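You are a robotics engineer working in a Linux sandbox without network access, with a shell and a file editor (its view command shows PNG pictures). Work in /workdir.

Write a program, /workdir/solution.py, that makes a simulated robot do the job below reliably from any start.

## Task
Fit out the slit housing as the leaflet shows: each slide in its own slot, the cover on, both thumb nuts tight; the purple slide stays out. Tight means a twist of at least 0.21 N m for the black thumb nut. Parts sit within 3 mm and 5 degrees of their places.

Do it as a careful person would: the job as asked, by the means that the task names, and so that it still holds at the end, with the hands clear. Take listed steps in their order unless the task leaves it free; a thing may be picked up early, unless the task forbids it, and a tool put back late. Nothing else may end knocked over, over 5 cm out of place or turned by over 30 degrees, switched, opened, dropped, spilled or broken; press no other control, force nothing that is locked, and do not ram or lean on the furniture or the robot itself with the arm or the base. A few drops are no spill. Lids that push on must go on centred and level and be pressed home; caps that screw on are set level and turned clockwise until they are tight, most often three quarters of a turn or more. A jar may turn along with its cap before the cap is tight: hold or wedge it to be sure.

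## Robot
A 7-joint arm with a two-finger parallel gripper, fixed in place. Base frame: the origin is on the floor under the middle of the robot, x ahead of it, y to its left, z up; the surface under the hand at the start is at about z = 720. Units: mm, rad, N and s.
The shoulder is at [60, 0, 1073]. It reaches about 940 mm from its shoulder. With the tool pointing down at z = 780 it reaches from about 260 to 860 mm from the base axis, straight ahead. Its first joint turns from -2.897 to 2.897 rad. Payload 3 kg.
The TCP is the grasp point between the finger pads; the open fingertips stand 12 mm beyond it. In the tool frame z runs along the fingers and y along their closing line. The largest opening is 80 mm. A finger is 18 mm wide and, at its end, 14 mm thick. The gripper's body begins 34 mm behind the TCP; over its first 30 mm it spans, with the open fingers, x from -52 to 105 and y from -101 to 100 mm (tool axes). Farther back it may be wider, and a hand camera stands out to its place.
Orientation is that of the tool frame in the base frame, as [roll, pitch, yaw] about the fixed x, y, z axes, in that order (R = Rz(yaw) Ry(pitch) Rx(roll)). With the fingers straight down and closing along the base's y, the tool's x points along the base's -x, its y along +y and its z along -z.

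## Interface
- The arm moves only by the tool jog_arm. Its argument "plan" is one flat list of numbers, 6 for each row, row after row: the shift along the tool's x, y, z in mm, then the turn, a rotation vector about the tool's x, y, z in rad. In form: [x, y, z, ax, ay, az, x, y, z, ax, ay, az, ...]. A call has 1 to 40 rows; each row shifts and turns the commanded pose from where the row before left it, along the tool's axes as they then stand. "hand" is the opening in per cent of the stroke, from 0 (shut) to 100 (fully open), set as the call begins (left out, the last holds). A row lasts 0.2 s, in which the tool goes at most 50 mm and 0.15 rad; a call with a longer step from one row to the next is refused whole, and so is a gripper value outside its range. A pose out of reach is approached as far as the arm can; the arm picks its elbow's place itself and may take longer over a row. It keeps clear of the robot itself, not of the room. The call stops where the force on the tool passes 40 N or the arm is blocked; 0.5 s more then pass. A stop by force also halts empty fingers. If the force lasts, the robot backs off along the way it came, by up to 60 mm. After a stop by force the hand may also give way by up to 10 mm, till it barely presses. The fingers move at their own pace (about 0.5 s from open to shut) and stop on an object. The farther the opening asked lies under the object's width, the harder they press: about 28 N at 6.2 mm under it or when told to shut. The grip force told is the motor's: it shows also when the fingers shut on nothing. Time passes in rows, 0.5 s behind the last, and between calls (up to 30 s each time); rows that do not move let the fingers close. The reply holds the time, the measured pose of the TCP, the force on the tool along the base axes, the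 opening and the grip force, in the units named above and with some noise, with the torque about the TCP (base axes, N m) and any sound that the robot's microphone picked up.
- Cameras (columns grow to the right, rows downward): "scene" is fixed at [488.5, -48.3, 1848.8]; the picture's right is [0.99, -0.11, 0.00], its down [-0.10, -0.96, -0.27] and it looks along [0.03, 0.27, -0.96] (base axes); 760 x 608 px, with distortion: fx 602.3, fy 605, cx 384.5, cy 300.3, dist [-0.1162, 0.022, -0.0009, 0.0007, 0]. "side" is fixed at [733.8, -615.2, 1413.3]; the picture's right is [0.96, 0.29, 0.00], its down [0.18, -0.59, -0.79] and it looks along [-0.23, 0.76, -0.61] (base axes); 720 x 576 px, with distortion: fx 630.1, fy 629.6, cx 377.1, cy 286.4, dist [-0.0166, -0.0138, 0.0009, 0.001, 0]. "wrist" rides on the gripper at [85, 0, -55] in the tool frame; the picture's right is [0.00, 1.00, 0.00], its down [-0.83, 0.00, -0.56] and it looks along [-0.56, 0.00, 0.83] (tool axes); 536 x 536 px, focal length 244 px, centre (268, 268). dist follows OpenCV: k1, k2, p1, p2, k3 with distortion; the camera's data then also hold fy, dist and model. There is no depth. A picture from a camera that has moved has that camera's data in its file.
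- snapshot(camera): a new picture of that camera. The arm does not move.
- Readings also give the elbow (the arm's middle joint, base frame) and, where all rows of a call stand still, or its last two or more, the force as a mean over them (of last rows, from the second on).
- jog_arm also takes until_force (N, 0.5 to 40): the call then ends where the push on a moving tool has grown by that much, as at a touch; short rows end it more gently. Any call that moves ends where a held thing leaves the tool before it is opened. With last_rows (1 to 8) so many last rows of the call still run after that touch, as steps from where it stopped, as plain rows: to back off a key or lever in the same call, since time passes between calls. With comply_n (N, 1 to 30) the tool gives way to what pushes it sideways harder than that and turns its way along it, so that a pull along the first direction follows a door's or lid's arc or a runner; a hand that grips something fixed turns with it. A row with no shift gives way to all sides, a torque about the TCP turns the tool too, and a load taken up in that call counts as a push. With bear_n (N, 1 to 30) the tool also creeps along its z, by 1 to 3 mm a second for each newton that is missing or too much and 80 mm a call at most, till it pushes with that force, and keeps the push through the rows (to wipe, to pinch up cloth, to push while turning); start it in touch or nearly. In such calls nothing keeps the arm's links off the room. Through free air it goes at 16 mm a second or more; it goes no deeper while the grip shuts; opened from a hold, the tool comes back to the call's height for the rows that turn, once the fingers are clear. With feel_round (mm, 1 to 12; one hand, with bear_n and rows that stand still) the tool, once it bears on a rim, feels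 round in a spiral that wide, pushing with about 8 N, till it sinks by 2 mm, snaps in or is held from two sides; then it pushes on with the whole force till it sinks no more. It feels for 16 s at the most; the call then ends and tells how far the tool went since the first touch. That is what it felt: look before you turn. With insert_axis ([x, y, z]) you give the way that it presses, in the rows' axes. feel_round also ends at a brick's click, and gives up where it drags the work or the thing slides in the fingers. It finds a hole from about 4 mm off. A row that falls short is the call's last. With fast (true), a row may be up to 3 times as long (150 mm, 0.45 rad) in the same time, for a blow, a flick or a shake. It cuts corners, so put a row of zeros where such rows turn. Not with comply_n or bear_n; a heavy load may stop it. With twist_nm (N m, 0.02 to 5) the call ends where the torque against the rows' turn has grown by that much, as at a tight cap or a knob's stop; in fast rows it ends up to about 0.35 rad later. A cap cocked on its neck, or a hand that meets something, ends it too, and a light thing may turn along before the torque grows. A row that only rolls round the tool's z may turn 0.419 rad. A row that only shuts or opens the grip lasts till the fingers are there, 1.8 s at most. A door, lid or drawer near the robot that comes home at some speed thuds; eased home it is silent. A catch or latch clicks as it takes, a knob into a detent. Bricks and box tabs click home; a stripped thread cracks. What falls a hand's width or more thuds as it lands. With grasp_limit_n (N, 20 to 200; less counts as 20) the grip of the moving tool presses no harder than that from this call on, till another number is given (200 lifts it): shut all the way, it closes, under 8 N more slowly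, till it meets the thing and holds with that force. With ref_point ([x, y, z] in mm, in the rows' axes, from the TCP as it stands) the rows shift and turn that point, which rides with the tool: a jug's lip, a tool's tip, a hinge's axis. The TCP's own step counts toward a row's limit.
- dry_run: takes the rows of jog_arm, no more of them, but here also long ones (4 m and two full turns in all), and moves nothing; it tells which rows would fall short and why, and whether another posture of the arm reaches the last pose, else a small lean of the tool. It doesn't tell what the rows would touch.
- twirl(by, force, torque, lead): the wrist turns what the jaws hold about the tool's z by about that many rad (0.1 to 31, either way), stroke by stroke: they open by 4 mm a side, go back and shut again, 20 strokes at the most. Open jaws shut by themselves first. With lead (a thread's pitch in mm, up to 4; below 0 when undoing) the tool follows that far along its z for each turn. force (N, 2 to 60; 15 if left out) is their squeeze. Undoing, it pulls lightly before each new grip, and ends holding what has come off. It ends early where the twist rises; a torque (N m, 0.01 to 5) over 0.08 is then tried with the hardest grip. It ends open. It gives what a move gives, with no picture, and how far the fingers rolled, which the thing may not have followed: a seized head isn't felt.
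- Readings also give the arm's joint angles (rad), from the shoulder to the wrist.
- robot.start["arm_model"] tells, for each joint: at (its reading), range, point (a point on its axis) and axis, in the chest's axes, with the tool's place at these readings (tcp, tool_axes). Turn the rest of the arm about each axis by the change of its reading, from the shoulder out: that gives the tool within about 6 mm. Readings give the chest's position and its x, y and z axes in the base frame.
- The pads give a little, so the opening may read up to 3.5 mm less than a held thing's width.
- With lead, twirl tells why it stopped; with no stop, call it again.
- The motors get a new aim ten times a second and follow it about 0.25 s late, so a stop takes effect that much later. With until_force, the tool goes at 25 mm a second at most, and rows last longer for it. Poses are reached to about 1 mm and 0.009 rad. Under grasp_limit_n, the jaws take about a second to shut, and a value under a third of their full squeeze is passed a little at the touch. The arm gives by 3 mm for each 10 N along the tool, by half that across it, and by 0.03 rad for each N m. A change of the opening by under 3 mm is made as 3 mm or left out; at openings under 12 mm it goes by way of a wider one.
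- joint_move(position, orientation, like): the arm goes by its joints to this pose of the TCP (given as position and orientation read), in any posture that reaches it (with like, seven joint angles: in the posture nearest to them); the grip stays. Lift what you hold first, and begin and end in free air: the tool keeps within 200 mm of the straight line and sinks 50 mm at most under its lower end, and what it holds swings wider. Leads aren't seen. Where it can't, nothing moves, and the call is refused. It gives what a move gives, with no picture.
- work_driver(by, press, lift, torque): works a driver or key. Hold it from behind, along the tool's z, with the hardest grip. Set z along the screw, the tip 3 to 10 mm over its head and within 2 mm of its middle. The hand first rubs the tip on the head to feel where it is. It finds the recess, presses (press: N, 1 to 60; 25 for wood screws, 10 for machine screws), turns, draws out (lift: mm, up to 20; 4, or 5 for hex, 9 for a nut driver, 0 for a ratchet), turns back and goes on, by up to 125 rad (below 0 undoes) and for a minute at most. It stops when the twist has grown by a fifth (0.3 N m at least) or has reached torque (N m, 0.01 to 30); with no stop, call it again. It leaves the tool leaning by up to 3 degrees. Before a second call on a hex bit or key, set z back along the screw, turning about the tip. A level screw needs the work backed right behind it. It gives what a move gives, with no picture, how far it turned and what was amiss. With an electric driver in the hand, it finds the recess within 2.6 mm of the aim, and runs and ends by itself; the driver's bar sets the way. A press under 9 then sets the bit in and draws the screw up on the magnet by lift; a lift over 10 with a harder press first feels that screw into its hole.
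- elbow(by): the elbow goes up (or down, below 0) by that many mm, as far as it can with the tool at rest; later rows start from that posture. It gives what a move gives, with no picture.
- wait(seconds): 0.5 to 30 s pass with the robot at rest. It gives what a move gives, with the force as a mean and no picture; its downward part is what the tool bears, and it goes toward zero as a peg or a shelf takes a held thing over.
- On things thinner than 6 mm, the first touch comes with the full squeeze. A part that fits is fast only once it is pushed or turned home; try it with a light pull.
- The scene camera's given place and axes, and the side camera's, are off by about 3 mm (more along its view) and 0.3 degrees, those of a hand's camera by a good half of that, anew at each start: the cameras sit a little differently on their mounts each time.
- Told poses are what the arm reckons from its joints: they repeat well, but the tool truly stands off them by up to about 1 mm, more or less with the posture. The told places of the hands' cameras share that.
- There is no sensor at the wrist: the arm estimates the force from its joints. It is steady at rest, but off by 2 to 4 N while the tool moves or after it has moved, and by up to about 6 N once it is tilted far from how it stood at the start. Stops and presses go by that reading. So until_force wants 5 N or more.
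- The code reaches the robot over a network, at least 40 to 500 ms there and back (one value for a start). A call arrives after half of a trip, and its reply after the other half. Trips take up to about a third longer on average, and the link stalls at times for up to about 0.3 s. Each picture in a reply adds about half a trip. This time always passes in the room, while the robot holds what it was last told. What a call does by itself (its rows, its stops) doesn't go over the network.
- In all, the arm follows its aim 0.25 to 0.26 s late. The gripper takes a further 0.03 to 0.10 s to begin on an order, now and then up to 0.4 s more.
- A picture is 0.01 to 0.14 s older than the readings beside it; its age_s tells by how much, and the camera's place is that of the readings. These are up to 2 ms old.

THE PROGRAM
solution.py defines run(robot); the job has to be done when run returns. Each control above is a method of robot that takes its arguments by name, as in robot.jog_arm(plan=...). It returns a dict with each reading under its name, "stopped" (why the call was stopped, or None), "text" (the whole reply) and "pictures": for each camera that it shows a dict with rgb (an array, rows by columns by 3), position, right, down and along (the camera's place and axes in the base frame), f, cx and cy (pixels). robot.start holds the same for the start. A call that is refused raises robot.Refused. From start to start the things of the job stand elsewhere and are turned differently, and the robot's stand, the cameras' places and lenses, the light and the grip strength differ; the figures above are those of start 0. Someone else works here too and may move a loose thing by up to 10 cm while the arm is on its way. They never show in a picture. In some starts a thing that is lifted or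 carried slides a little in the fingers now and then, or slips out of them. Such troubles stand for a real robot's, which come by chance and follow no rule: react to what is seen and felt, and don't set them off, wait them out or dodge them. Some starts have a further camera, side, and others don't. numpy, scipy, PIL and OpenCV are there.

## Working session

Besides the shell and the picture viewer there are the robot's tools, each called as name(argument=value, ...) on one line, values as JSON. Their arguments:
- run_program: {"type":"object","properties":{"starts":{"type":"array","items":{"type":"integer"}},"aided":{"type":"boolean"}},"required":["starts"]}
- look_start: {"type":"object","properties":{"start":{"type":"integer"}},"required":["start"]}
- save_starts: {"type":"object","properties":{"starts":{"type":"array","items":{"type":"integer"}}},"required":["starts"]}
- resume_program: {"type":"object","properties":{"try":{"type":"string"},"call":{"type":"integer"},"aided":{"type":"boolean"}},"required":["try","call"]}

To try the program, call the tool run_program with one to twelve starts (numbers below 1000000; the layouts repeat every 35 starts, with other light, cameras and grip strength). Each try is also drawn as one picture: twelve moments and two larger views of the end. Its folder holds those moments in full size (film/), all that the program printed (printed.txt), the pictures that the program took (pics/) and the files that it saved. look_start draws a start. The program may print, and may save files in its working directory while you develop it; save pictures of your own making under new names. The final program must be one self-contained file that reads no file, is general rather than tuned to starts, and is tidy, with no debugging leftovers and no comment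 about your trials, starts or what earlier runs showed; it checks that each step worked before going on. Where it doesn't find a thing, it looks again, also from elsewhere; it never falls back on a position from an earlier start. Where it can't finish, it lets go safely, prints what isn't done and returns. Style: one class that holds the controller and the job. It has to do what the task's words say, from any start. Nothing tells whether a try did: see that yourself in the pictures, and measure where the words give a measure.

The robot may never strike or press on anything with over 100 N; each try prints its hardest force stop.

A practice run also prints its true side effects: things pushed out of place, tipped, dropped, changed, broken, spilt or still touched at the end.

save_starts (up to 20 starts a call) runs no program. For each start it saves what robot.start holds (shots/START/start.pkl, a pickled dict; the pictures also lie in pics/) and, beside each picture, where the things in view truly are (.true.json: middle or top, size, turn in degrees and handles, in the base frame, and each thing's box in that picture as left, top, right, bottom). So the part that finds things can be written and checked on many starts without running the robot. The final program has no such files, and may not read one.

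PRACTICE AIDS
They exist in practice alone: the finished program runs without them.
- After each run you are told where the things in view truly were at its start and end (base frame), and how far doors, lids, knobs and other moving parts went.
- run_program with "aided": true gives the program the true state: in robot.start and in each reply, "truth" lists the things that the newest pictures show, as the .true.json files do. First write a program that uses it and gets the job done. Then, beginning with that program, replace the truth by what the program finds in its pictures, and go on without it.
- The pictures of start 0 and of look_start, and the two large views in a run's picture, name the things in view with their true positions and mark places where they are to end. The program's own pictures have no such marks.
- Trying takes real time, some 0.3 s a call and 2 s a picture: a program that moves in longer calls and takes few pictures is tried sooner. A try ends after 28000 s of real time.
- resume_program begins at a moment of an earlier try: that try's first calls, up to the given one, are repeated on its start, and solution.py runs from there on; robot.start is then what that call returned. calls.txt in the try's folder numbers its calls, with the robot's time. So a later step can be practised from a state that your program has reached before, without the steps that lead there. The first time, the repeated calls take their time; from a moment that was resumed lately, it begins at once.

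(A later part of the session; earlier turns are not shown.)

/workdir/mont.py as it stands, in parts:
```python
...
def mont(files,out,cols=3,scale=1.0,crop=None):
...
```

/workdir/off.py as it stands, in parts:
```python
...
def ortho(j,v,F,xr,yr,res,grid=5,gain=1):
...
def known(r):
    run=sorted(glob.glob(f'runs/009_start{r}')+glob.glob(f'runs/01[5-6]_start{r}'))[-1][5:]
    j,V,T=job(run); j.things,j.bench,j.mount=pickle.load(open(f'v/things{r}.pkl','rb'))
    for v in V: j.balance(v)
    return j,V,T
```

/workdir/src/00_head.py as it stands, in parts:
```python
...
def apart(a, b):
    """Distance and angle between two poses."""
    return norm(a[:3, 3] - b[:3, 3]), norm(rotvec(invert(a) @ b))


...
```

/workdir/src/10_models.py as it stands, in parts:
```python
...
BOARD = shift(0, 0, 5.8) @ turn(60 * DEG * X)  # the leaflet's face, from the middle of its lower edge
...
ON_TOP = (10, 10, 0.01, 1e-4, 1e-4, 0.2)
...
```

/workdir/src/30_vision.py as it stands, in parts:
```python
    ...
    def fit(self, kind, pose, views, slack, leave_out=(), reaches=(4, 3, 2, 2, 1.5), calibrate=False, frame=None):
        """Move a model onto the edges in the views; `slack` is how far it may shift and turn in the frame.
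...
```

```bash
cd /workdir && cat src/30_vision.py
```

```text
    # ------------------------------------------------------------ pictures

    def view_of(self, picture, on_hand):
        told = shift(*picture["position"])
        told[:3, :3] = Rotation.from_matrix(
            np.array([picture["right"], picture["down"], picture["along"]]).T).as_matrix()
        image = cv2.GaussianBlur(np.asarray(picture["rgb"], np.float32), (0, 0), 0.6)
        view = SimpleNamespace(
            told=told, on_hand=on_hand, image=image, tool=self.pose, dist=picture.get("dist"),
            focal=np.array([picture["f"], picture.get("fy", picture["f"])]),
            centre=np.array([picture["cx"], picture["cy"]]) - 0.5,
            hand=carry(self.pose, HAND[:1] + self.fingers(max(0.0, self.width))))
        self.balance(view)
        return view

    def balance(self, view):
        """Scale the colours so that the bench reads 1, 1, 1."""
        if self.bench is None:
            grey = np.median(view.image.reshape(-1, 3), axis=0)
        else:
            spots = place(self.bench, [(x, y, 0) for x in range(-500, 520, 12) for y in range(-130, 250, 12)])
            screens = np.concatenate([view.hand, self.obstacles(["bench", "unknown"])])
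            spots = spots[self.inside(view, self.project(view, spots))]
            spots = spots[~hidden(self.eye(view)[:3, 3], spots, screens)]
            enough = len(spots) > 60 or self.grey is None
            grey = np.median(self.sample(view.image, self.project(view, spots)), axis=0) if enough else self.grey
            self.grey = grey if self.grey is None else self.grey
        view.rgb = view.image / np.maximum(grey, 20).astype(np.float32)
        view.grain = grain_of(view.rgb)

    def snap(self):
        return self.view_of(self.robot.snapshot(camera="wrist")["pictures"]["wrist"], True)

    def eye(self, view):
        return view.told @ self.mount if view.on_hand else view.told

    def project(self, view, points):
        local = place(invert(self.eye(view)), points)
        depth = local[..., 2:]
        plane = np.where(depth > 1, local[..., :2] / np.maximum(depth, 1), 9.0)
        if view.dist is not None:
            k1, k2, p1, p2, k3 = view.dist
            x, y = np.moveaxis(np.clip(plane, -1.3, 1.3), -1, 0)
            rr = x * x + y * y
            gain = 1 + rr * (k1 + rr * (k2 + rr * k3))
            plane = np.stack([x * gain + 2 * p1 * x * y + p2 * (rr + 2 * x * x),
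                              y * gain + p1 * (rr + 2 * y * y) + 2 * p2 * x * y], -1)
        return plane * view.focal + view.centre

    @staticmethod
    def inside(view, pixels, border=3):
        return ((pixels > border) & (pixels < np.array(view.image.shape[1::-1]) - 1 - border)).all(-1)

    @staticmethod
    def sample(image, pixels):
        count = pixels[..., 0].size
        grid = np.resize(pixels.astype(np.float32), (count // 1024 + 1, 1024, 2)) if count else np.zeros((1, 1, 2), "f")
        values = cv2.remap(image, grid, None, cv2.INTER_LINEAR, borderMode=cv2.BORDER_REPLICATE)
        return values.reshape(-1, *image.shape[2:])[:count].reshape(*pixels.shape[:-1], *image.shape[2:])

    # ------------------------------------------------------------ fitting models to edges

    @staticmethod
    def shown(kind, facing):
        """Which edges show, by how their two faces are turned toward the eye."""
        return (facing.max(0) > 0.02) & ((facing.min(0) <= 0.02) | (not MODELS[kind].outline))

    def seen_edges(self, view, kind, pose, screens):
        """The model's edge points that this view can show."""
        edges, eye = MODELS[kind].edges, self.eye(view)[:3, 3]
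        points = place(pose, edges[:, 0])
        toward = (eye - points) @ pose[:3, :3]
        facing = np.einsum("nj,nkj->kn", toward / norm(toward)[:, None], edges[:, 2:4])
        good = self.shown(kind, facing) & self.inside(view, self.project(view, points))
        screens = np.concatenate([screens, view.hand, carry(pose, MODELS[kind].screens)])
        good[good] = ~hidden(eye, points[good], screens)
        return edges[good]

    def rate(self, kind, poses, views):
        """How well the model's edges run along edges in the views, for each of many poses."""
        edges, total, count = MODELS[kind].edges, np.zeros(len(poses)), np.full(len(poses), 5.0)
        edges = edges[::max(1, len(edges) // 70), :4].transpose(1, 2, 0).astype(np.float32)
        for view in views:
            local = (invert(self.eye(view)) @ poses).astype(np.float32)
            points, along, *faces = local[:, :3, :3] @ edges[:, None]
            points = points + local[:, :3, 3:]
            plane = points[:, :2] / np.maximum(points[:, 2:], 1)
            pixels = plane.transpose(0, 2, 1) * np.float32(view.focal) + np.float32(view.centre)
            good = self.shown(kind, -(np.array(faces) * points).sum(2)) & self.inside(view, pixels)
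            dx, dy = (along[:, :2] - plane * along[:, 2:]).transpose(1, 0, 2)
            grain = self.sample(view.grain, pixels)
            total += (good * (grain[..., 0] * (dy * dy - dx * dx) - 2 * grain[..., 1] * dx * dy)
                      / (dx * dx + dy * dy + 1e-9)).sum(1)
            count += good.sum(1)
        return total / count

    def showing(self, views, point, leave_out=(), most=4):
        """The views in which a point is in plain sight, the nearest first."""
        points, screens = np.array([point]), self.obstacles(["bench", "unknown", *leave_out])
        views = [view for view in views if self.inside(view, self.project(view, points), 12)[0]
                 and not hidden(self.eye(view)[:3, 3], points, np.concatenate([screens, view.hand]))[0]]
        return sorted(views, key=lambda view: norm(self.eye(view)[:3, 3] - point) / view.focal[0])[:most]

    def match(self, view, edges, pose, reach):
        """Search across each edge point: its place, normal in the picture, miss in pixels and contrast."""
        points = place(pose, edges[:, 0])
        pixels = self.project(view, points)
        along = self.project(view, points + edges[:, 1] @ pose[:3, :3].T) - pixels
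        normals = along[:, ::-1] * (1, -1) / np.maximum(norm(along), 1e-6)[:, None]
        side = ((self.project(view, points + edges[:, 4] @ pose[:3, :3].T) - pixels) * normals).sum(1)
        offsets = np.arange(-reach - 1.5, reach + 2, 0.5)
        profile = self.sample(view.rgb, pixels[:, None] + offsets[:, None] * normals[:, None])
        change = (profile[:, 2:] - profile[:, :-2]) / (0.35 + 0.65 * profile[:, 1:-1].mean(2, keepdims=True))
        light = change.mean(2)
        strength = np.hypot(light, 1.5 * norm(change - light[..., None]))
        sided = norm(edges[:, 4]) > 0
        strength[sided] = np.maximum(0, -light * np.sign(side)[:, None])[sided]
        before, peak, after = strength[:, :-2], strength[:, 1:-1], strength[:, 2:]
        offsets = offsets[2:-2]
        merit = (peak >= before) * (peak >= after) * peak / (peak + 0.15) * np.exp(-(offsets / (reach + 0.5)) ** 2)
        best = np.arange(len(points)), merit.argmax(1)
        bend = np.minimum(before[best] + after[best] - 2 * peak[best], -1e-6)
        miss = offsets[best[1]] + np.clip(0.25 * (before[best] - after[best]) / bend, -0.5, 0.5)
        contrast = np.where(merit[best] > 0, peak[best] ** 2 / (peak[best] ** 2 + 0.04 ** 2), 0)
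        return points, normals, miss, contrast

    def fit(self, kind, pose, views, slack, leave_out=(), reaches=(4, 3, 2, 2, 1.5), calibrate=False, frame=None):
        """Move a model onto the edges in the views; `slack` is how far it may shift and turn in the frame.

        Gives the pose and the share of the model's edges that were met.
        """
        screens = self.obstacles(["bench", "unknown", *leave_out])
        seen = [(view, self.seen_edges(view, kind, pose, screens)) for view in views]
        seen = [(view, edges) for view, edges in seen if len(edges) >= 8]
        if not seen:
            return pose, 0.0
        stiffness = 1 / np.r_[slack, [2.0] * 3 + [0.003] * 3 if calibrate else [1e-6] * 6] ** 2
        moved = np.r_[np.zeros(6), calibrate * self.mount[:3, 3], calibrate * rotvec(self.mount)]
        if frame is None:
            frame = shift(*place(pose, MODELS[kind].edges[:, 0].mean(0)))
        for reach in reaches:
            matrix, vector, met = np.diag(stiffness), -stiffness * moved, []
            for view, edges in seen:
                points, normals, miss, contrast = self.match(view, edges, pose, reach)
                eye = self.eye(view)
                local = place(invert(eye), points)
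                slope = np.c_[normals, -(normals * local[:, :2]).sum(1) / local[:, 2]] * view.focal[0] / local[:, 2:]
                push = slope @ eye[:3, :3].T @ frame[:3, :3]
                rows = np.c_[push, np.cross(place(invert(frame), points), push), -slope, -np.cross(local, slope)]
                weight = contrast / (1 + (miss / (0.3 * reach)) ** 2)
                matrix += rows.T * weight @ rows
                vector += rows.T * weight @ miss
                met.append(contrast * np.exp(-(miss / max(1.0, view.focal[0] / local[:, 2].mean() * 0.7)) ** 2))
            step = np.linalg.solve(matrix, vector)
            moved += step
            pose = frame @ shift(*step[:3]) @ turn(step[3:6]) @ invert(frame) @ pose
            if calibrate:
                self.mount = self.mount @ shift(*step[6:9]) @ turn(step[9:])
        met = np.concatenate(met)
        return pose, met.sum() / (len(met) + 6)

    def hunt(self, kind, poses, views, slack, leave_out=(), tries=4, frame=None):
        """The best of the fits that begin at the most promising of many poses."""
        rating = np.concatenate([self.rate(kind, poses[i:i + 1500], views[:3]) for i in range(0, len(poses), 1500)])
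        marks = np.einsum("nij,mj->nmi", poses[:, :3, :3], corners(MODELS[kind].shape[:1])) + poses[:, None, :3, 3]
        fits = []
        for _ in range(tries):
            best = rating.argmax()
            fits.append(self.fit(kind, poses[best], views, slack, leave_out, frame=frame))
            rating[norm(marks - marks[best]).max(1) < 8] = -1
        return max(fits, key=lambda fit: fit[1])

    # ------------------------------------------------------------ finding things

    def put(self, name, kind, pose, views=()):
        self.things[name] = SimpleNamespace(kind=kind, pose=pose, shape=MODELS[kind].shape, sure=True, views=views)

    def grid(self, area, pitch, heights):
        """Points over the bench, by height, row and column."""
        z, y, x = np.meshgrid(heights, np.arange(*area[2:], pitch), np.arange(*area[:2], pitch), indexing="ij")
        return place(self.bench, np.stack([x, y, z], -1))

    def spot_housing(self, view):
        """The housing's rough place as the one long green thing in a view, and how well it stands out."""
        xs, ys = np.arange(-400, 1100, 3.0), np.arange(-950, 950, 3.0)
        pixels = self.project(view, np.stack([*np.meshgrid(xs, ys), np.full((len(ys), len(xs)), BENCH_Z + TOP)], -1))
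        inside, light = self.inside(view, pixels), np.log(self.sample(view.image, pixels) + 8)
        green = light[..., 1] - (light[..., 0] + light[..., 2]) / 2
        green = (np.clip((green - np.median(green[inside])) / 0.1, 0, 1) * inside).astype(np.float32)
        x, y = np.meshgrid(steps(180, 3), steps(180, 3))
        found = []
        for yaw in np.arange(0, 180, 2) * DEG:
            u, v = abs(x * np.cos(yaw) + y * np.sin(yaw)), abs(y * np.cos(yaw) - x * np.sin(yaw))
            inner, outer = (u < 145) & (v < 30), (u < 175) & (v < 65) & ~((u < 150) & (v < 35))
            _, score, _, (column, row) = cv2.minMaxLoc(cv2.filter2D(green, -1, inner / inner.sum() - outer / outer.sum()))
            found.append((flat(xs[column], ys[row], BENCH_Z, yaw), score))
        pose, score = max(found, key=lambda item: item[1])
        return pose @ turn(np.pi * Z * (pose[:3, 1] @ pose[:3, 3] < 0)), score

    def find_housing(self, views):
        """Fit the housing, and with it the camera's place on the hand, from views in opposite directions."""
        near = self.showing(views, place(self.bench, TOP * Z), most=9)
        near = [view for view in near if abs(view.told[:3, 0] @ self.bench[:3, 1]) > 0.9 and view.told[2, 3] > BENCH_Z + 250]
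        pair = [next(view for view in near if side * view.told[:3, 0] @ self.bench[:3, 1] > 0) for side in (1, -1)]
        poses = self.bench @ spread(steps(39, 3), steps(21, 3), yaws=steps(5, 1) * DEG)
        one, two = [self.hunt("housing", poses, [view], ON_TOP, tries=8)[0] for view in pair]
        pose = blend(one, two, 0.5)
        self.mount = self.mount @ shift(*((pose - one)[:3, 3] @ pair[0].told[:3, :3]))
        for _ in range(2):
            pose, score = self.fit("housing", pose, views, (10, 10, 1, 1e-4, 1e-4, 0.05), reaches=(3, 2, 2, 1.5, 1.5),
                                   calibrate=True)
        return pose, score

    def find_leaflet(self, views):
        near = self.showing(views, place(self.bench, (30, 110, 40)), ["leaflet"], 5)
        poses = self.bench @ spread([30], 110 + steps(72, 2), yaws=steps(20, 0.8) * DEG)
        pose = self.hunt("leaflet", poses, near, (1, 10, 0.01, 1e-4, 1e-4, 0.1), ["leaflet"])[0]
        poses = pose @ spread(steps(140, 2), steps(9, 1.5), yaws=steps(1, 0.5) * DEG)
        return self.hunt("leaflet", poses, near, ON_TOP, ["leaflet"], 6)

    def find_level(self, name, foot, views):
        """Sweep the whole bench for a long thing that lies level, with its foot at this height."""
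        edges = MODELS[name].edges
        points = self.grid(BENCH_AREA, 3, [foot + edges[:, 0, 2].max()])[0]
        others = [other for other in self.things if other not in ("housing", "leaflet") or foot >= TOP]
        field, count = 0, 0.5
        for view in views:
            pixels = self.project(view, points)
            screens = np.concatenate([view.hand, self.obstacles(others)])
            good = self.inside(view, pixels)
            good[good] = ~hidden(self.eye(view)[:3, 3], points[good], screens)
            good = cv2.erode(good.astype(np.float32), np.ones((3, 3)))[..., None]
            field = field + good * grain_of(self.sample(cv2.GaussianBlur(view.rgb, (0, 0), 0.9), pixels))
            count = count + good
        field, found = field / count, []
        for yaw in np.arange(0, 180, 1.5) * DEG:
            (u, v), (dx, dy) = np.moveaxis(edges[:, :2] @ turn(yaw * Z)[:2, :3].T, 0, -1)
            kernel = np.zeros((101, 101, 2), np.float32)
            np.add.at(kernel, (np.rint(v / 3).astype(int) + 50, np.rint(u / 3).astype(int) + 50),
                      np.c_[dy * dy - dx * dx, -2 * dx * dy])
            _, score, _, (column, row) = cv2.minMaxLoc(sum(
                cv2.filter2D(field[..., i], -1, kernel[..., i], borderType=cv2.BORDER_CONSTANT) for i in (0, 1)))
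            found.append((score, flat(*points[row, column, :2], self.bench[2, 3] + foot, yaw_of(self.bench) + yaw)))
        fits = []
        for _, pose in sorted(found, key=lambda item: -item[0])[:4]:
            near = self.showing(views, place(pose, 40 * Z), [name], 4) or views
            fits.append(self.hunt(name, pose @ spread(steps(36, 2), steps(4, 2), yaws=steps(1.4, 0.7) * DEG),
                                  near, ON_TOP, [name], 3))
        return max(fits, key=lambda fit: fit[1])

    def colour_spots(self, name, views, area):
        """Free places at which the views agree on a part's colour, the clearest first."""
        points = self.grid(area, 4, (7, 13, 20, 28, 37, 47, 58, 70, 82)).reshape(-1, 3)
        likes = []
        for view in views:
            pixels = self.project(view, points)
            likes.append(self.sample(likeness(view.rgb, PARTS[name][1]), pixels) * self.inside(view, pixels))
        likes = np.array(likes)
        keep = likes.sum(0) > 0.45 * min(3, len(views))
        solids = self.obstacles([name, "bench", "unknown"])
        keep[keep] = point_gaps(points[keep], solids).min(1, initial=9) > 2.5
        points, likes = points[keep], likes[:, keep]
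        seen = np.zeros(likes.shape, bool)
        for i, view in enumerate(views):
            eye = self.eye(view)[:3, 3]
            seen[i] = self.inside(view, self.project(view, points)) & ~hidden(eye, points, np.concatenate([view.hand, solids]))
            if name == "white":  # shiny things behind the place can look as white
                likes[i] *= 1 - 0.45 * hidden(eye, 2 * points - eye, solids)
        merit = (likes * seen).sum(0) / (seen.sum(0) + 0.6)
        points, merit = points[merit > 0.3], merit[merit > 0.3]
        tree = KDTree(points)
        mass = np.array([(merit[group] ** 3).sum() for group in tree.query_ball_point(points, 12)])
        spots = []
        while len(spots) < (24 if name == "white" else 4) and mass.max(initial=0) > 0.8:
            best = mass.argmax()
            group = tree.query_ball_point(points[best], 16)
            spots.append(np.average(points[group], 0, merit[group] ** 3))
            mass[tree.query_ball_point(points[best], 26)] = 0
        return spots

    def colour_share(self, name, pose, views):
        """How much of the part's coloured piece has its colour in the views."""
        kind, colour = PARTS[name]
        points = place(pose, MODELS[kind].coloured + np.array(list(itertools.product((-3, 3), (-4, 4), (-8, 0, 8)))))
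        return np.mean([likeness(self.sample(view.rgb, self.project(view, points)), colour) for view in views])

    def part_at(self, name, spot, views, any_pose):
        """The pose of a part whose colour shows at this spot, and how sure it is."""
        kind = PARTS[name][0]
        part, views = MODELS[kind], self.showing(views, spot + 4 * Z, [name], 5)
        if not views:
            return None, 0.0
        fits = []
        for rest in part.rests:
            middle = place(rest, part.coloured)
            yaws = [0] if part.outline and abs(rest[2, 2]) > 0.9 else np.arange(0, 360, 10) * DEG
            if abs(self.bench[2, 3] + middle[2] - spot[2]) < 18:
                poses = spread(spot[0] + steps(7.5, 2.5), spot[1] + steps(7.5, 2.5), [self.bench[2, 3]], yaws)
                fits.append(self.hunt(kind, poses @ shift(*-middle[:2]) @ rest, views, ON_TOP, [name]))
        pose, score = max(fits, key=lambda fit: fit[1], default=(None, 0.0))
        if score > 0.4:
            loose, better = self.fit(kind, pose, views, FREE, [name])
            if better > score + (0.03 if kind == "slide" else 0.15) and norm(np.diff([place(p, corners(part.shape)) for p in (pose, loose)], axis=0)).max() > 2:
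                pose, score = loose, better
        if score < 0.55 and any_pose:
            angles = itertools.product(range(0, 360, 15), range(0, 121, 15), [0] if part.outline else range(-90, 90, 22))
            turns = np.array([turn(a * DEG * Z) @ turn(b * DEG * Y) @ turn(c * DEG * Z) for a, b, c in angles
                              if b > 30 or c == -2 or c == 0 or a % 45 == 0]) @ shift(*-np.array(part.coloured))
            poses = (spread(*(spot[:, None] + np.outer((3, 3, 5), (-1, 0, 1))))[:, None] @ turns).reshape(-1, 4, 4)
            lowest = (poses[:, 2, :3] @ corners(part.shape).T).min(1) + poses[:, 2, 3] - self.bench[2, 3]
            if (lowest > -5).any():
                loose, better = self.hunt(kind, poses[lowest > -5], views, FREE, [name], 10)
                loose, better = self.fit(kind, loose, views, FREE, [name])
                if better > score + (0.05 if kind == "slide" else 0.12):
                    pose, score = loose, better
        if part.outline and pose is not None and pose[2, 2] > 0.94 and abs(pose[2, 3] - self.bench[2, 3]) < 5:
            pose = self.fit(kind, flat(*place(pose, 15 * Z)[:2], self.bench[2, 3], 0), views, ON_TOP, [name])[0]
        return pose, 0.0 if pose is None else score * min(1, 0.3 + self.colour_share(name, pose, views))

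    def find_part(self, name, views, area=BENCH_AREA):
        fits = [(None, 0.0)]
        for rank, spot in enumerate(self.colour_spots(name, views, area)):
            fits.append(self.part_at(name, spot, views, rank < 3 or spot[2] > self.bench[2, 3] + 30))
            if max(score for _, score in fits) > 0.55 and (name != "white" or rank > 1):
                break
        return max(fits, key=lambda fit: fit[1])
```

```bash
cd /workdir && cat src/40_plan.py; cat off.py t4.py dev_common.py dev_survey.py
```

```text
    # ------------------------------------------------------------ planning

    def grips(self, name, pose):
        """The ways to turn the hand to a part that has this pose, the likeliest first."""
        part, found = MODELS[self.things[name].kind], []
        for spin, (handle, axis, cost), pitch, flip in itertools.product(
                part.spins, part.handles, range(0, 360, 5), (0, np.pi)):
            order = [(axis + 2) % 3, axis, (axis + 1) % 3]
            face = shift(*handle[:3, 3])
            face[:3, :3] = handle[:3, order]
            spin, tool = turn(spin * DEG * Z), face @ turn(pitch * DEG * Y) @ turn(flip * Z)
            lean = lean_of(pose @ spin @ tool)
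            if lean < 56 * DEG:
                found.append(SimpleNamespace(spin=spin, at=pose @ spin, face=face, half=handle[3, order], tool=tool,
                                             guess=cost + 0.25 * lean + 0.3 * lean ** 2, cost=None, joints=None))
        return sorted(found, key=lambda grip: grip.guess)

    def settle(self, name, grip, leave_out=()):
        """Find where the pads sit best on the handle, how wide to open, and the arm's posture; else no cost is set."""
        grip.cost = np.inf
        thing, tool = self.things[name], grip.at @ grip.tool
        closing = tool[:3, 1]
        along = np.cross(closing, Z) / norm(np.cross(closing, Z))
        offsets = np.array([a * along + b * np.cross(along, closing) for a in steps(12, 2) for b in np.arange(-8, 24, 0.75)])
        pads = (PAD @ tool[:3, :3].T + offsets[:, None]) @ (grip.at @ grip.face)[:3, :3]
        area = 4 * np.clip((grip.half - abs(pads)) / 2 + 0.5, 0, 1)[..., ::2].prod(-1).sum(1)
        offsets, area = offsets[area > 30], area[area > 30]
        solids = self.obstacles([name, *leave_out])
        own = carry(grip.at, thing.shape + [box(-145, 145, -40, 40, -20, -2)] * (thing.kind == "cover"))
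        body = box_gaps(carry([tool], HAND), np.concatenate([solids, own]), offsets)[0]
        if body.max() < 2:
            return
        options = []
        for play, extra in ((7, 0), (4.5, 0.15), (2.5, 0.5)):
            opening = 2 * (grip.half[1] + play)
            tips = box_gaps(carry([tool], self.fingers(opening)), solids, offsets)[0]
            shut = box_gaps(carry([tool], self.fingers(2 * grip.half[1] + 3)), np.concatenate([solids, own]), offsets)[0]
            cost = extra + 40 / area + 0.5 * np.exp(0.7 - tips) + 0.8 * np.exp((2 - body) / 3) + 0.01 * abs(offsets @ along)
            cost[(np.minimum(tips, shut) < 0.7) | (body < 2)] = np.inf
            options.append((cost.min(), opening, raised(shift(*offsets[cost.argmin()]) @ tool, 0)))
        cost, grip.opening, tool = min(options, key=lambda option: option[0])
        if cost == np.inf:
            return
        rises = np.arange(3, LIFT, 4)[:, None] * Z
        if (box_gaps(carry([tool], HAND + self.fingers(grip.opening)), solids, rises).min() < 0.7
                or box_gaps(carry([grip.at], thing.shape), solids, rises[1:]).min() < -2.5):
            return
        grip.tool = invert(grip.at) @ tool
        grip.joints, strain = self.posture([raised(tool, LIFT), raised(tool, LIFT / 2), tool], [name])
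        grip.cost = grip.guess + cost + strain

    def placing(self, name, in_hand, opening, target, seat):
        """How the hand can leave a part at the target: the height at which it lets go, the posture and the cost."""
        part, tool = MODELS[self.things[name].kind], target @ invert(in_hand)
        if lean_of(tool) > (part.lean if seat else 56) * DEG:
            return None
        heights, solids = np.arange(0, LIFT, 1.0), self.obstacles([name])
        body, tips = [box_gaps(carry([tool], boxes), solids, heights[:, None] * Z)[0]
                      for boxes in (HAND, self.fingers(opening))]
        height = heights[(body < 5) | (tips < 0.5 + seat)].max(initial=-1) + 1
        if height > (part.fall if seat else 2):
            return None
        key = tuple(np.round(raised(tool, height)[:3] * (30, 30, 30, 0.3)).flat)
        if key not in self.postures:
            self.postures[key] = self.posture([raised(tool, LIFT), raised(tool, LIFT / 2), raised(tool, height)], [name])
        joints, strain = self.postures[key]
        if joints is None:
            return None
        return SimpleNamespace(target=target, height=height, joints=joints,
                               cost=strain + 0.015 * height + 0.2 * lean_of(tool))

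    def best_placing(self, name, in_hand, opening, targets, seat):
        found = [self.placing(name, in_hand, opening, target, seat) for target in targets]
        return min(filter(None, found), key=lambda placing: placing.cost, default=None)

    def plan(self, name, grips, targets=None, seat=True, leave_out=(), enough=6):
        """The best of the grips with which the part can be taken and, if there are targets, be left at one."""
        limit = (MODELS[self.things[name].kind].lean if seat else 56) * DEG
        found = []
        for grip in grips:
            if found and (len(found) >= enough or grip.guess + 0.4 > min(cost for cost, _ in found)):
                break
            if targets is not None and min(lean_of(target @ grip.tool) for target in targets) > limit:
                continue
            if grip.cost is None:
                self.settle(name, grip, leave_out)
            if grip.cost == np.inf:
                continue
            if targets is None:
                found.append((grip.cost, grip))
            elif placing := self.best_placing(name, invert(grip.tool), grip.opening, targets, seat):
                found.append((grip.cost + placing.cost, grip))
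        cost, grip = min(found, key=lambda item: item[0], default=(np.inf, None))
        return grip, cost

    def seats(self, name):
        """The poses in which a part is in its place."""
        count = 8 if self.things[name].kind == "nut" else 2
        return [self.bench @ flat(*self.places[name], 2 * np.pi * i / count) for i in range(count)]

    def free_spots(self, name):
        """Open places on the bench within easy reach, the best first."""
        points = self.grid(BENCH_AREA, 15, [0]).reshape(-1, 3)
        room = point_gaps(points + 8 * Z, self.obstacles([name, "bench"])).min(1)
        bare = np.zeros(len(points))
        for offset in [0 * X] + [42 * out for out in ring(8)]:
            seen = np.zeros(len(points), bool)
            for view in self.views:
                pixels = self.project(view, points + offset)
                colour = self.sample(view.rgb, pixels)
                seen |= (self.inside(view, pixels) & (abs(colour - 1).max(1) < 0.17) & (np.ptp(colour, axis=1) < 0.08)
                         & ~hidden(self.eye(view)[:3, 3], points + offset, view.hand))
            bare += seen
        reach = norm(points[:, :2] - self.pivots[0, :2])
        cost = (abs(reach - 540) / 150 + 60 / np.clip(room, 1, 120) + norm(points - self.things[name].pose[:3, 3]) / 600
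                + 100 * ((room < 48) | (bare < 9)))
        spots = []
        while len(spots) < 10 and cost.min() < 100:
            spots.append(points[cost.argmin()])
            cost[norm(points - spots[-1]) < 55] = np.inf
        return spots

    def layovers(self, name):
        """Sets of like poses in which a part could be laid down to be taken anew."""
        part = MODELS[self.things[name].kind]
        spots = self.free_spots(name)
        for rest, spot in itertools.product(part.rests[:2], spots):
            spins = np.arange(0, 360, 30 if part.outline else 180) * DEG
            for yaw in [0] if part.outline and rest[2, 2] > 0.9 else np.arange(0, 180 if rest[2, 2] > 0.9 else 360, 30):
                pose = flat(*spot, yaw_of(self.bench) + yaw * DEG) @ shift(*-place(rest, 25 * Z)[:2]) @ rest
                yield [pose @ turn(spin * Z) for spin in spins]

    def layover(self, name, can_reach):
        """The best layover that `can_reach` prices, and from which the part can go on to its seat."""
        found, spare = [], None
        for targets in self.layovers(name):
            choice, cost = can_reach(targets)
            if choice is None:
                continue
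            if spare is None and abs(targets[0][2, 2] - self.things[name].pose[2, 2]) > 0.5:
                spare = choice, targets
            grip, onward = self.plan(name, self.grips(name, targets[0]), self.seats(name), enough=2)
            if grip is not None:
                found.append((cost + onward, choice, targets))
                if onward < 1.6 or len(found) == 4:
                    break
        return min(found, key=lambda item: item[0])[1:] if found else spare
import pickle,glob,json,numpy as np,cv2,importlib
from core import *
from mont import mont
from tr import truth
np.set_printoptions(precision=2,suppress=True,linewidth=170)
class Fake:
    def __init__(s,n): s.start=pickle.load(open(f'shots/{n}/start.pkl','rb'))
def job(run):
    n=int(run.split('start')[1]); d=pickle.load(open(f'runs/{run}/log.pkl','rb'))
    j=SlitHousingJob(Fake(n%35)); j.bench=d['H']; V=[]
    for e in d['log']:
        j.pose=e['pose']; j.width=e['width']; v=j.view_of(e['pic'],True); v.tag=e['tag']; V.append(v)
    return j,V,truth(n%35)
def tpose(t):
    R=turn(t['yaw']*DEG*Z)@turn(t['tilt']*DEG*Y); return shift(*t['centre'])@R@shift(0,0,-t['size'][2]/2)
def overlay(j,v,items,centre=None,r=40,k=6,screens=None):
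    if centre is None: x0=y0=0; im=v.image
    else:
        u=j.project(v,np.array([centre]))[0]; x0,y0=int(u[0])-r,int(u[1])-r
        im=cv2.copyMakeBorder(v.image,600,600,600,600,0)[y0+600:y0+600+2*r,x0+600:x0+600+2*r]
    im=cv2.resize(np.clip(im,0,255).astype(np.uint8)[...,::-1],None,fx=k,fy=k,interpolation=cv2.INTER_CUBIC)
    for kind,pose in items:
        if not len(MODELS[kind].edges): continue
        e=j.seen_edges(v,kind,pose,np.zeros((0,4,4)))
        for u in j.project(v,place(pose,e[:,0])): cv2.circle(im,(int((u[0]-x0+.5)*k),int((u[1]-y0+.5)*k)),1 if k>2 else 0,(255,0,255),-1)
    return im
def relog(run):
    n=int(run.split('start')[1]); d=pickle.load(open(f'runs/{run}/log.pkl','rb'))
    j=SlitHousingJob(Fake(n%35)); j.bench=d['H']; V=[]
    for e in d['log']:
        j.pose=e['pose']; j.width=e['width']; j.mount=e['mount']; v=j.view_of(e['pic'],True); v.tag=e['tag']; v.truth=e['truth']; V.append(v)
    return j,V
def ortho(j,v,F,xr,yr,res,grid=5,gain=1):
    xs=np.arange(xr[0],xr[1],res); ys=np.arange(yr[1],yr[0],-res)
    P=place(F,np.stack([*np.meshgrid(xs,ys),np.zeros((len(ys),len(xs)))],-1))
    im=np.clip(j.sample(v.image,j.project(v,P))*gain,0,255).astype(np.uint8)[...,::-1].copy()
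    if grid:
        for x in np.arange(np.ceil(xr[0]/grid)*grid,xr[1],grid):
            u=int(round((x-xr[0])/res)); im[::6,min(u,im.shape[1]-1)]=(0,255,255); cv2.putText(im,'%g'%x,(u,10),0,.35,(0,255,255))
        for y in np.arange(np.ceil(yr[0]/grid)*grid,yr[1],grid):
            u=int(round((yr[1]-y)/res)); im[min(u,im.shape[0]-1),::6]=(0,255,255); cv2.putText(im,'%g'%y,(0,u),0,.35,(0,255,255))
    return im
def known(r):
    run=sorted(glob.glob(f'runs/009_start{r}')+glob.glob(f'runs/01[5-6]_start{r}'))[-1][5:]
    j,V,T=job(run); j.things,j.bench,j.mount=pickle.load(open(f'v/things{r}.pkl','rb'))
    for v in V: j.balance(v)
    return j,V,T
from off import *
import time,sys
PL={'first cassette':(-81.5,0,16),'second cassette':(81.5,0,16),'yellow':(-48,0,16),'green':(-24,0,16),'red':(0,0,16),'blue':(24,0,16),'white':(48,0,16),'cover':(0,0,50),'first nut':(-127.5,0,56),'second nut':(127.5,0,56)}
def desc(j,n,g):
    T=g.at@g.tool; return f"w{2*g.half[1]:.0f} o{g.opening:.0f} l{lean_of(T)/DEG:.0f} c{g.cost:.1f}"
for r in sys.argv[1:]:
    j,V,T=known(r); j.views=V; j.places=PL; t=time.time(); out=[]
    for n in PL:
        t0=time.time(); G=j.grips(n,j.things[n].pose); g,c=j.plan(n,G,j.seats(n))
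        if g: out.append(f'{n[:3]} {desc(j,n,g)}/{c:.1f}')
        else:
            g,c=j.plan(n,G)
            if g is None: out.append(f'{n[:3]} NOPICK {place(invert(j.bench),j.things[n].pose[:3,3]).round()}')
            else:
                L=j.layover(n,lambda t:j.plan(n,G,t,False,enough=2))
                out.append(f'{n[:3]} STAGE '+(desc(j,n,L[0])+str(place(invert(j.bench),L[1][0][:3,3]).round()) if L else 'NONE'))
        if time.time()-t0>3: out[-1]+=f' ({time.time()-t0:.0f}s)'
        j.things[n].pose=j.seats(n)[0]
    print(r,f'{time.time()-t:.0f}s',' | '.join(out),flush=True)

import pickle
np.set_printoptions(precision=2,suppress=True,linewidth=170)
NS=SimpleNamespace
def tpose(t):
    R=turn(t['yaw']*DEG*Z)@turn(t['tilt']*DEG*Y); return shift(*t['centre'])@R@shift(0,0,-t['size'][2]/2)
def setup(robot,n):
    j=SlitHousingJob(robot); d=pickle.load(open(f'/workdir/runs/009_start{n}/log.pkl','rb')); j.bench=H=d['H']; V=[]
    p,w=j.pose,j.width
    for e in d['log']:
        j.pose=e['pose']; j.width=e['width']; V.append(j.view_of(e['pic'],True))
    j.pose,j.width=p,w
    P=H@spread(steps(36,3),steps(21,3),yaws=steps(5,1)*DEG)
    r=j.rate('housing',P,j.showing(V,place(H,[0,0,TOP]),most=3)); H=P[r.argmax()]
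    for it in range(2):
        H,sc=j.fit('housing',H,V,[10,10,1,1e-4,1e-4,.05],reaches=(3,2,2,1.5,1.5),calibrate=True)
    j.bench=H
    for k,p in (('housing',H),('bench',H),('leaflet',H@shift(30,90,0))): j.things[k]=NS(pose=p,shape=MODELS[k].shape)
    return j,H,V
def tr(reply,name):
    return [t for t in reply['truth'] if name in t['name']]
def say(j,tag):
    r=j.reply; print(tag,(invert(j.bench)@j.pose)[:3,3],'F',r['ft_force'],'w',r['width'],r['gripper_force'],r['stopped'],[l for l in r['text'].split('\n') if 'sound' in l or 'hear' in l])
def addparts(j,reply):
    for t in reply['truth']:
        n=t['name']; kind='slide' if n.endswith('slide') else 'cassette' if 'cassette' in n else 'nut' if 'nut' in n else 'cover' if n=='slotted cover' else 'block' if n=='slide block' else None
        if kind is None: continue
        name=n.split()[0] if kind=='slide' else kind
        if kind in('cassette','nut'): name+=' 2' if name+' 1' in j.things else ' 1'
        j.things[name]=NS(kind=kind,pose=tpose(t),shape=MODELS[kind].shape)
        if kind=='cover': j.things['rest']=NS(kind='rest',pose=tpose(t)@shift(0,0,-14),shape=MODELS['rest'].shape)
LOG=[]
def shot(j,tag,side=False):
    s=j.robot.snapshot(camera='wrist'); v=j.view_of(s['pictures']['wrist'],True); v.truth=s.get('truth')
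    LOG.append(dict(tag=tag,pose=j.pose,width=j.width,pic=s['pictures']['wrist'],truth=s.get('truth'),H=j.bench,mount=j.mount)); pickle.dump(dict(H=j.bench,log=LOG),open('log.pkl','wb'))
    if side: j.robot.snapshot(camera='side')
    return v
import numpy as np, cv2, json
class Cam:
    def __init__(s,d,rgb=None):
        s.p=np.array(d['position'],float); R=np.array([d['right'],d['down'],d['along']],float)
        u,_,vt=np.linalg.svd(R); s.R=u@vt
        s.f=d['f']; s.fy=d.get('fy',s.f); s.cx=d['cx']; s.cy=d['cy']; s.dist=np.array(d['dist'],float) if 'dist' in d else None
        s.rgb=rgb if rgb is not None else d.get('rgb')
    def proj(s,P):
        q=(np.asarray(P,float)-s.p)@s.R.T; x=q[...,0]/q[...,2]; y=q[...,1]/q[...,2]
        if s.dist is not None:
            k1,k2,p1,p2,k3=s.dist; r=x*x+y*y; g=1+r*(k1+r*(k2+r*k3))
            x,y=x*g+2*p1*x*y+p2*(r+2*x*x),y*g+p1*(r+2*y*y)+2*p2*x*y
        o=np.stack([s.f*x+s.cx-.5,s.fy*y+s.cy-.5],-1); o[q[...,2]<=0]=-1e4
        return o
    def ray(s,uv):
        uv=np.asarray(uv,float); xy=np.stack([(uv[...,0]+.5-s.cx)/s.f,(uv[...,1]+.5-s.cy)/s.fy],-1)
        if s.dist is not None: xy=cv2.undistortPoints(xy.reshape(-1,1,2),np.eye(3),s.dist).reshape(xy.shape)
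        return np.concatenate([xy,np.ones_like(xy[...,:1])],-1)@s.R
    def hit(s,uv,z):
        d=s.ray(uv); return s.p+d*((z-s.p[2])/d[...,2])[...,None]
    def ortho(s,o,ex,ey,xr,yr,res):
        xs=np.arange(xr[0],xr[1],res); ys=np.arange(yr[1],yr[0],-res)
        P=np.asarray(o,float)+xs[None,:,None]*np.asarray(ex)+ys[:,None,None]*np.asarray(ey)
        m=s.proj(P).astype(np.float32)
        return cv2.remap(s.rgb,m[...,0],m[...,1],cv2.INTER_CUBIC)
def load(f):
    return Cam(json.load(open(f+'.json')),cv2.imread(f+'.png')[...,::-1].copy())
def tri(obs):
    A=np.zeros((3,3));b=np.zeros(3)
    for c,uv in obs:
        d=c.ray(uv);d/=np.linalg.norm(d);M=np.eye(3)-np.outer(d,d);A+=M;b+=M@c.p
    X=np.linalg.solve(A,b); return X,[np.round(c.proj(X[None])[0]-uv,1) for c,uv in obs]

import pickle
def greenness(rgb):
    f=cv2.GaussianBlur(rgb.astype(np.float32),(0,0),0.8)+8
    return np.log(f[...,1])-0.5*(np.log(f[...,0])+np.log(f[...,2]))
def find_housing(c):
    res=3.
    im=c.ortho([0,0,768],[1,0,0],[0,1,0],(-400,1100),(-950,950),res)
    g=greenness(im); g=np.clip((g-np.median(g[im.sum(-1)>0]))/0.1,0,1)
    best=(0,)
    for a in np.radians(np.arange(0,180,2)):
        xs=np.arange(-60,61)*res; X,Y=np.meshgrid(xs,-xs); u=X*np.cos(a)+Y*np.sin(a); v=-X*np.sin(a)+Y*np.cos(a)
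        inner=(abs(u)<145)&(abs(v)<30); ring=(abs(u)<175)&(abs(v)<65)&~((abs(u)<150)&(abs(v)<35))
        k=inner/inner.sum()-ring/ring.sum()
        s=cv2.filter2D(g,-1,k.astype(np.float32)); i=np.unravel_index(s.argmax(),s.shape)
        if s[i]>best[0]: best=(s[i],-400+i[1]*res,950-i[0]*res,a)
    sc,x,y,a=best
    if -np.sin(a)*x+np.cos(a)*y<0: a-=np.pi
    return sc,x,y,a

def run(robot):
    j=SlitHousingJob(robot); NS=SimpleNamespace
    sc,x,y,a=find_housing(Cam(robot.start['pictures']['scene'])); H=flat(x,y,720,a); j.bench=H
    j.things['bench']=NS(pose=H,shape=[box(-700,700,-170,900,-40,80),box(-260,290,0,320,-100,0,shift(0,45,0)@turn(60*DEG*X))])
    log=[]
    def snap(tag):
        s=robot.snapshot(camera='wrist'); log.append(dict(tag=tag,pose=j.pose,width=j.width,pic=s['pictures']['wrist'],truth=s.get('truth'),joints=j.joints))
    def view(x,y,h,yaw,tilt=-CAMERA_TILT):
        R=turn(yaw*Z)@turn(-tilt*Y)@DOWN
        return H@shift(x,y,h)@R@shift(-85,0,55)
    j.set_opening(80)
    for x,y,h,yaw in [(-390,120,270,0),(-330,-20,290,0),(-190,30,300,0),(-50,10,290,0),(100,10,290,0),(330,10,300,np.pi),(190,10,300,np.pi),(50,10,290,np.pi),(-100,10,290,np.pi)]:
        T=view(x,y,h,yaw)
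        q,c=j.posture([T]); t0=j.reply['clock']
        if q is None: print('no posture',x); continue
        try: j.travel(T,q)
        except Exception as e: print('fail',x,e); continue
        snap('survey')
    try:
        j.travel(H@shift(130,-20,135)@turn(np.pi/2*Z)@turn(-0.2*Y)@DOWN); snap('leaflet')
    except Exception as e: print('fail leaflet',e)
    pickle.dump(dict(H=H,log=log),open('log.pkl','wb'))
    if STEPS:
      for k in range(8):
        if k<3: j.note(robot.wait(seconds=0.5))
        else: j.line(shift(0.3,0,0)@j.aim)
        p=robot.snapshot(camera='wrist')['pictures']['wrist']
        print(np.round(j.aim[:3,3],2),j.reply['position'],j.reply['orientation'],p['position'],p['along'],j.reply['ft_force'])
STEPS=False
```

```bash
cd /workdir && cat t3.py; cat dev1.py; cat tr.py; cat mont.py; ls runs; tail -30 runs/014*/printed.txt; cat runs/014*/calls.txt | tail -5
```

```text
from off import *
import time,sys
def err(j,name,T):
    th=j.things[name]; key={'cover':'slotted','block':'block'}.get(name,name.split()[-1])
    c=[t for t in T if key in t['name'] and 'rest' not in t['name']]
    if not c: return '?'
    h={'nut':13,'cover':3,'block':16}.get(th.kind,29.5); p=place(th.pose,[0,0,h]); t=min(c,key=lambda t:norm(p-t['centre']))
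    tilt=np.degrees(np.arccos(th.pose[2,2].clip(-1,1)))
    d=norm(p-t['centre']); return f"{d:.1f}"+(f"/t{tilt:.0f}vs{t['tilt']}" if abs(tilt-t['tilt'])>2.5 or t['tilt'] not in(0,83) else '')+('!!!' if d>3 else '')
def perceive(run,show=True):
    j,V,T=job(run); t=time.time(); out=[]
    H,sc=j.find_housing(V); j.bench=H; j.put('housing','housing',H); j.put('bench','bench',H); out.append(f'H {sc:.2f}')
    L,sc=j.find_leaflet(V); j.put('leaflet','leaflet',L); d=invert(H)@L; out.append(f'L {sc:.2f} {d[0,3]:.0f},{d[1,3]:.0f},{yaw_of(d)/DEG:.0f}')
    for n,f in (('block',0),('cover',14)):
        P,sc=j.find_level(n,f,V); j.put(n,n,P); out.append(f'{n[:3]} {sc:.2f} {err(j,n,T)}')
    j.put('rest','rest',P@shift(0,0,-14))
    for v in V: j.balance(v)
    t1=time.time()-t
    for n,(kind,col) in PARTS.items():
        P,sc=j.find_part(n,V)
        if P is None: out.append(n+' NONE'); continue
        j.put(n,kind,P); out.append(f'{n.split()[-1][:3]} {sc:.2f} {err(j,n,T)}')
    if show: print(run[9:],f'{t1:.0f}s {time.time()-t:.0f}s',' | '.join(out),flush=True)
    return j,V,T
if __name__=='__main__':
    for r in sys.argv[1:]:
        run=sorted(glob.glob(f'runs/009_start{r}')+glob.glob(f'runs/01[5-6]_start{r}'))[-1][5:]
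        j,V,T=perceive(run); pickle.dump((j.things,j.bench,j.mount),open(f'v/things{r}.pkl','wb'))
def run(robot):
    j=SlitHousingJob(robot)
    for tq in (0.06,0.12,0.18,0.24,0.3,0.4,0.5,0.65,0.8,1.0):
        j.note(robot.twirl(by=8,force=15,torque=tq,lead=1.25)); t=j.reply['text']
        n=[x for x in tr(robot.snapshot(camera='wrist'),'nut') if x['centre'][2]>760][0]
        print(tq,n['yaw'],n['centre'][2],j.pose[2,3],[l for l in t.split('\n') if l.split(':')[0] not in ('position','orientation','ft_force','mean force','wrist_torque','width','gripper_force','joint angles','elbow','chest position','chest axes',"joints allow a turn about the tool's z of")])
    print(list(j.reply))
import json,sys,numpy as np
def truth(s):
    seen={}
    for c in ['scene','side','wrist']:
        try: d=json.load(open(f'shots/{s}/pics/000_{c}.true.json'))
        except: continue
        for t in d['things']:
            seen.setdefault((t['name'],tuple(t['centre'])),t)
    return [seen[k] for k in sorted(seen)]
if __name__=='__main__':
  import pickle
  for s in range(35):
    T=truth(s); d=pickle.load(open(f'shots/{s}/start.pkl','rb'))
    out=[]
    for t in T:
        n=t['name'].split()[0][:3]; r=np.hypot(t['centre'][0]-60,t['centre'][1])
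        if t['name']=='slide block': n='BLK'
        if t['name']=='cover rest': continue
        out.append(f"{n}{r:.0f}"+(f"(t{t['tilt']},z{t['centre'][2]:.0f})" if t['tilt'] not in (0,83) or (t['tilt']==0 and n in('yel','gre','red','blu','whi')) else ''))
    print(s,list(d['pictures']) if len(d['pictures'])!=3 else '',[round(x) for x in d['position']],' '.join(out))
import cv2,sys,numpy as np
def mont(files,out,cols=3,scale=1.0,crop=None):
    ims=[]
    for f in files:
        im=cv2.imread(f) if isinstance(f,str) else f
        if crop: im=im[crop[1]:crop[3],crop[0]:crop[2]]
        im=cv2.resize(im,None,fx=scale,fy=scale,interpolation=cv2.INTER_CUBIC if scale>1 else cv2.INTER_AREA)
        if isinstance(f,str): cv2.putText(im,f.split('/')[-1][:-4],(3,14),0,0.5,(0,0,255),1)
        ims.append(im)
    h=max(i.shape[0] for i in ims);w=max(i.shape[1] for i in ims)
    ims=[cv2.copyMakeBorder(i,0,h-i.shape[0],0,w-i.shape[1],0) for i in ims]
    while len(ims)%cols: ims.append(np.zeros_like(ims[0]))
    cv2.imwrite(out,np.vstack([np.hstack(ims[i:i+cols]) for i in range(0,len(ims),cols)]))
if __name__=='__main__':
    mont(sys.argv[4:],sys.argv[1],int(sys.argv[2]),float(sys.argv[3]))
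002_start1
004_start1
005_start31
006_start31
007_start31
008_start11
009_start0
009_start1
009_start10
009_start11
009_start2
009_start3
009_start4
009_start5
009_start6
009_start7
009_start8
009_start9
010_start9
011_start9
012_start9
013_start9
014_start9
0.06 -130.0 789.0 802.3 ['clock: 258.4', 'fingers rolled: 2.513', 'strokes: 5', 'stopped: the twist at the wrist rose to the torque asked for']
0.12 -133.0 789.0 802.3 ['clock: 270.9', 'fingers rolled: 0.035', 'strokes: 2', 'stopped: the twist at the wrist rose to the torque asked for']
0.18 -136.0 789.0 802.4 ['clock: 283.2', 'fingers rolled: 0.017', 'strokes: 2', 'stopped: the twist at the wrist rose to the torque asked for']
0.24 -137.0 789.0 803.0 ['clock: 354.9', 'fingers rolled: 4.8', 'strokes: 9', 'stopped: the twist at the wrist rose to the torque asked for']
0.3 -137.0 789.0 804.7 ['clock: 385.5', 'fingers rolled: 5.76', 'strokes: 4', 'stopped: the twist at the wrist rose to the torque asked for']
0.4 -140.0 789.0 803.7 ['clock: 421.4', 'fingers rolled: 7.994', 'strokes: 4']
0.5 -144.0 789.0 804.7 ['clock: 453.3', 'fingers rolled: 1.71', 'strokes: 4', 'stopped: the twist at the wrist rose to the torque asked for']
0.65 -145.0 789.0 805.2 ['clock: 484.0', 'fingers rolled: 7.994', 'strokes: 4']
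0.8 -145.0 789.0 804.8 ['clock: 522.1', 'fingers rolled: 7.994', 'strokes: 4']
1.0 -145.0 789.0 804.6 ['clock: 569.3', 'fingers rolled: 3.944', 'strokes: 7', 'stopped: it turns too hard, or the strokes slip, at about 0.61 N m']
['stopped', 'text', 'clock', 'position', 'orientation', 'ft_force', 'mean force', 'wrist_torque', 'width', 'gripper_force', 'joint angles', 'elbow', 'chest position', 'chest axes', 'fingers rolled', 'strokes', 'truth', 'pictures']
84 484.3 s snapshot
85 522.1 s twirl
86 522.4 s snapshot
87 569.3 s twirl
88 569.6 s snapshot
```

View /workdir/start0/pics/000_side.png

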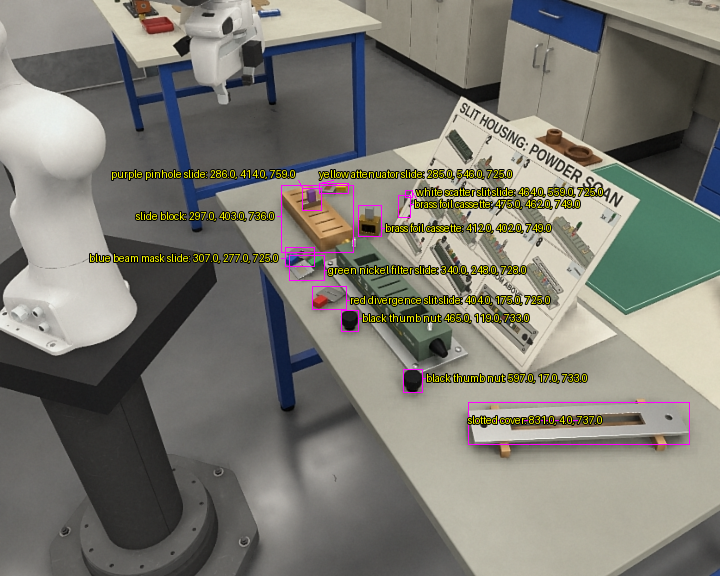

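```bash
cd /workdir && export OMP_NUM_THREADS=1 OPENBLAS_NUM_THREADS=1 && cat > t5.py <<'E'
from off import *
ims=[]
for r in (0,3,5,8):
    j,V,T=known(r); v=[v for v in V if v.tag=='leaflet'][0]
    L=j.things['leaflet'].pose
    L2,sc=j.fit('leaflet',L,[v],ON_TOP,['leaflet']); print(r,sc,apart(L,L2))
    ims.append(ortho(j,v,L2@BOARD,(40,210),(10,90),0.3,10))
    if r==0: cv2.imwrite('v/b.png',ortho(j,v,L2@BOARD,(-215,215),(0,300),0.4,0))
mont(ims,'v/a.png',2)
E
python3 t5.py
```

```text
0 0.7055840213475333 (np.float64(0.585465637933084), np.float64(0.002222760060606112))
3 0.6117389799080208 (np.float64(0.8420690668581173), np.float64(0.0020376210084829187))
5 0.552255857353777 (np.float64(0.36606780952418794), np.float64(0.010846646035140184))
8 0.6875228980276383 (np.float64(1.276272715642772), np.float64(0.002389610885835998))
```

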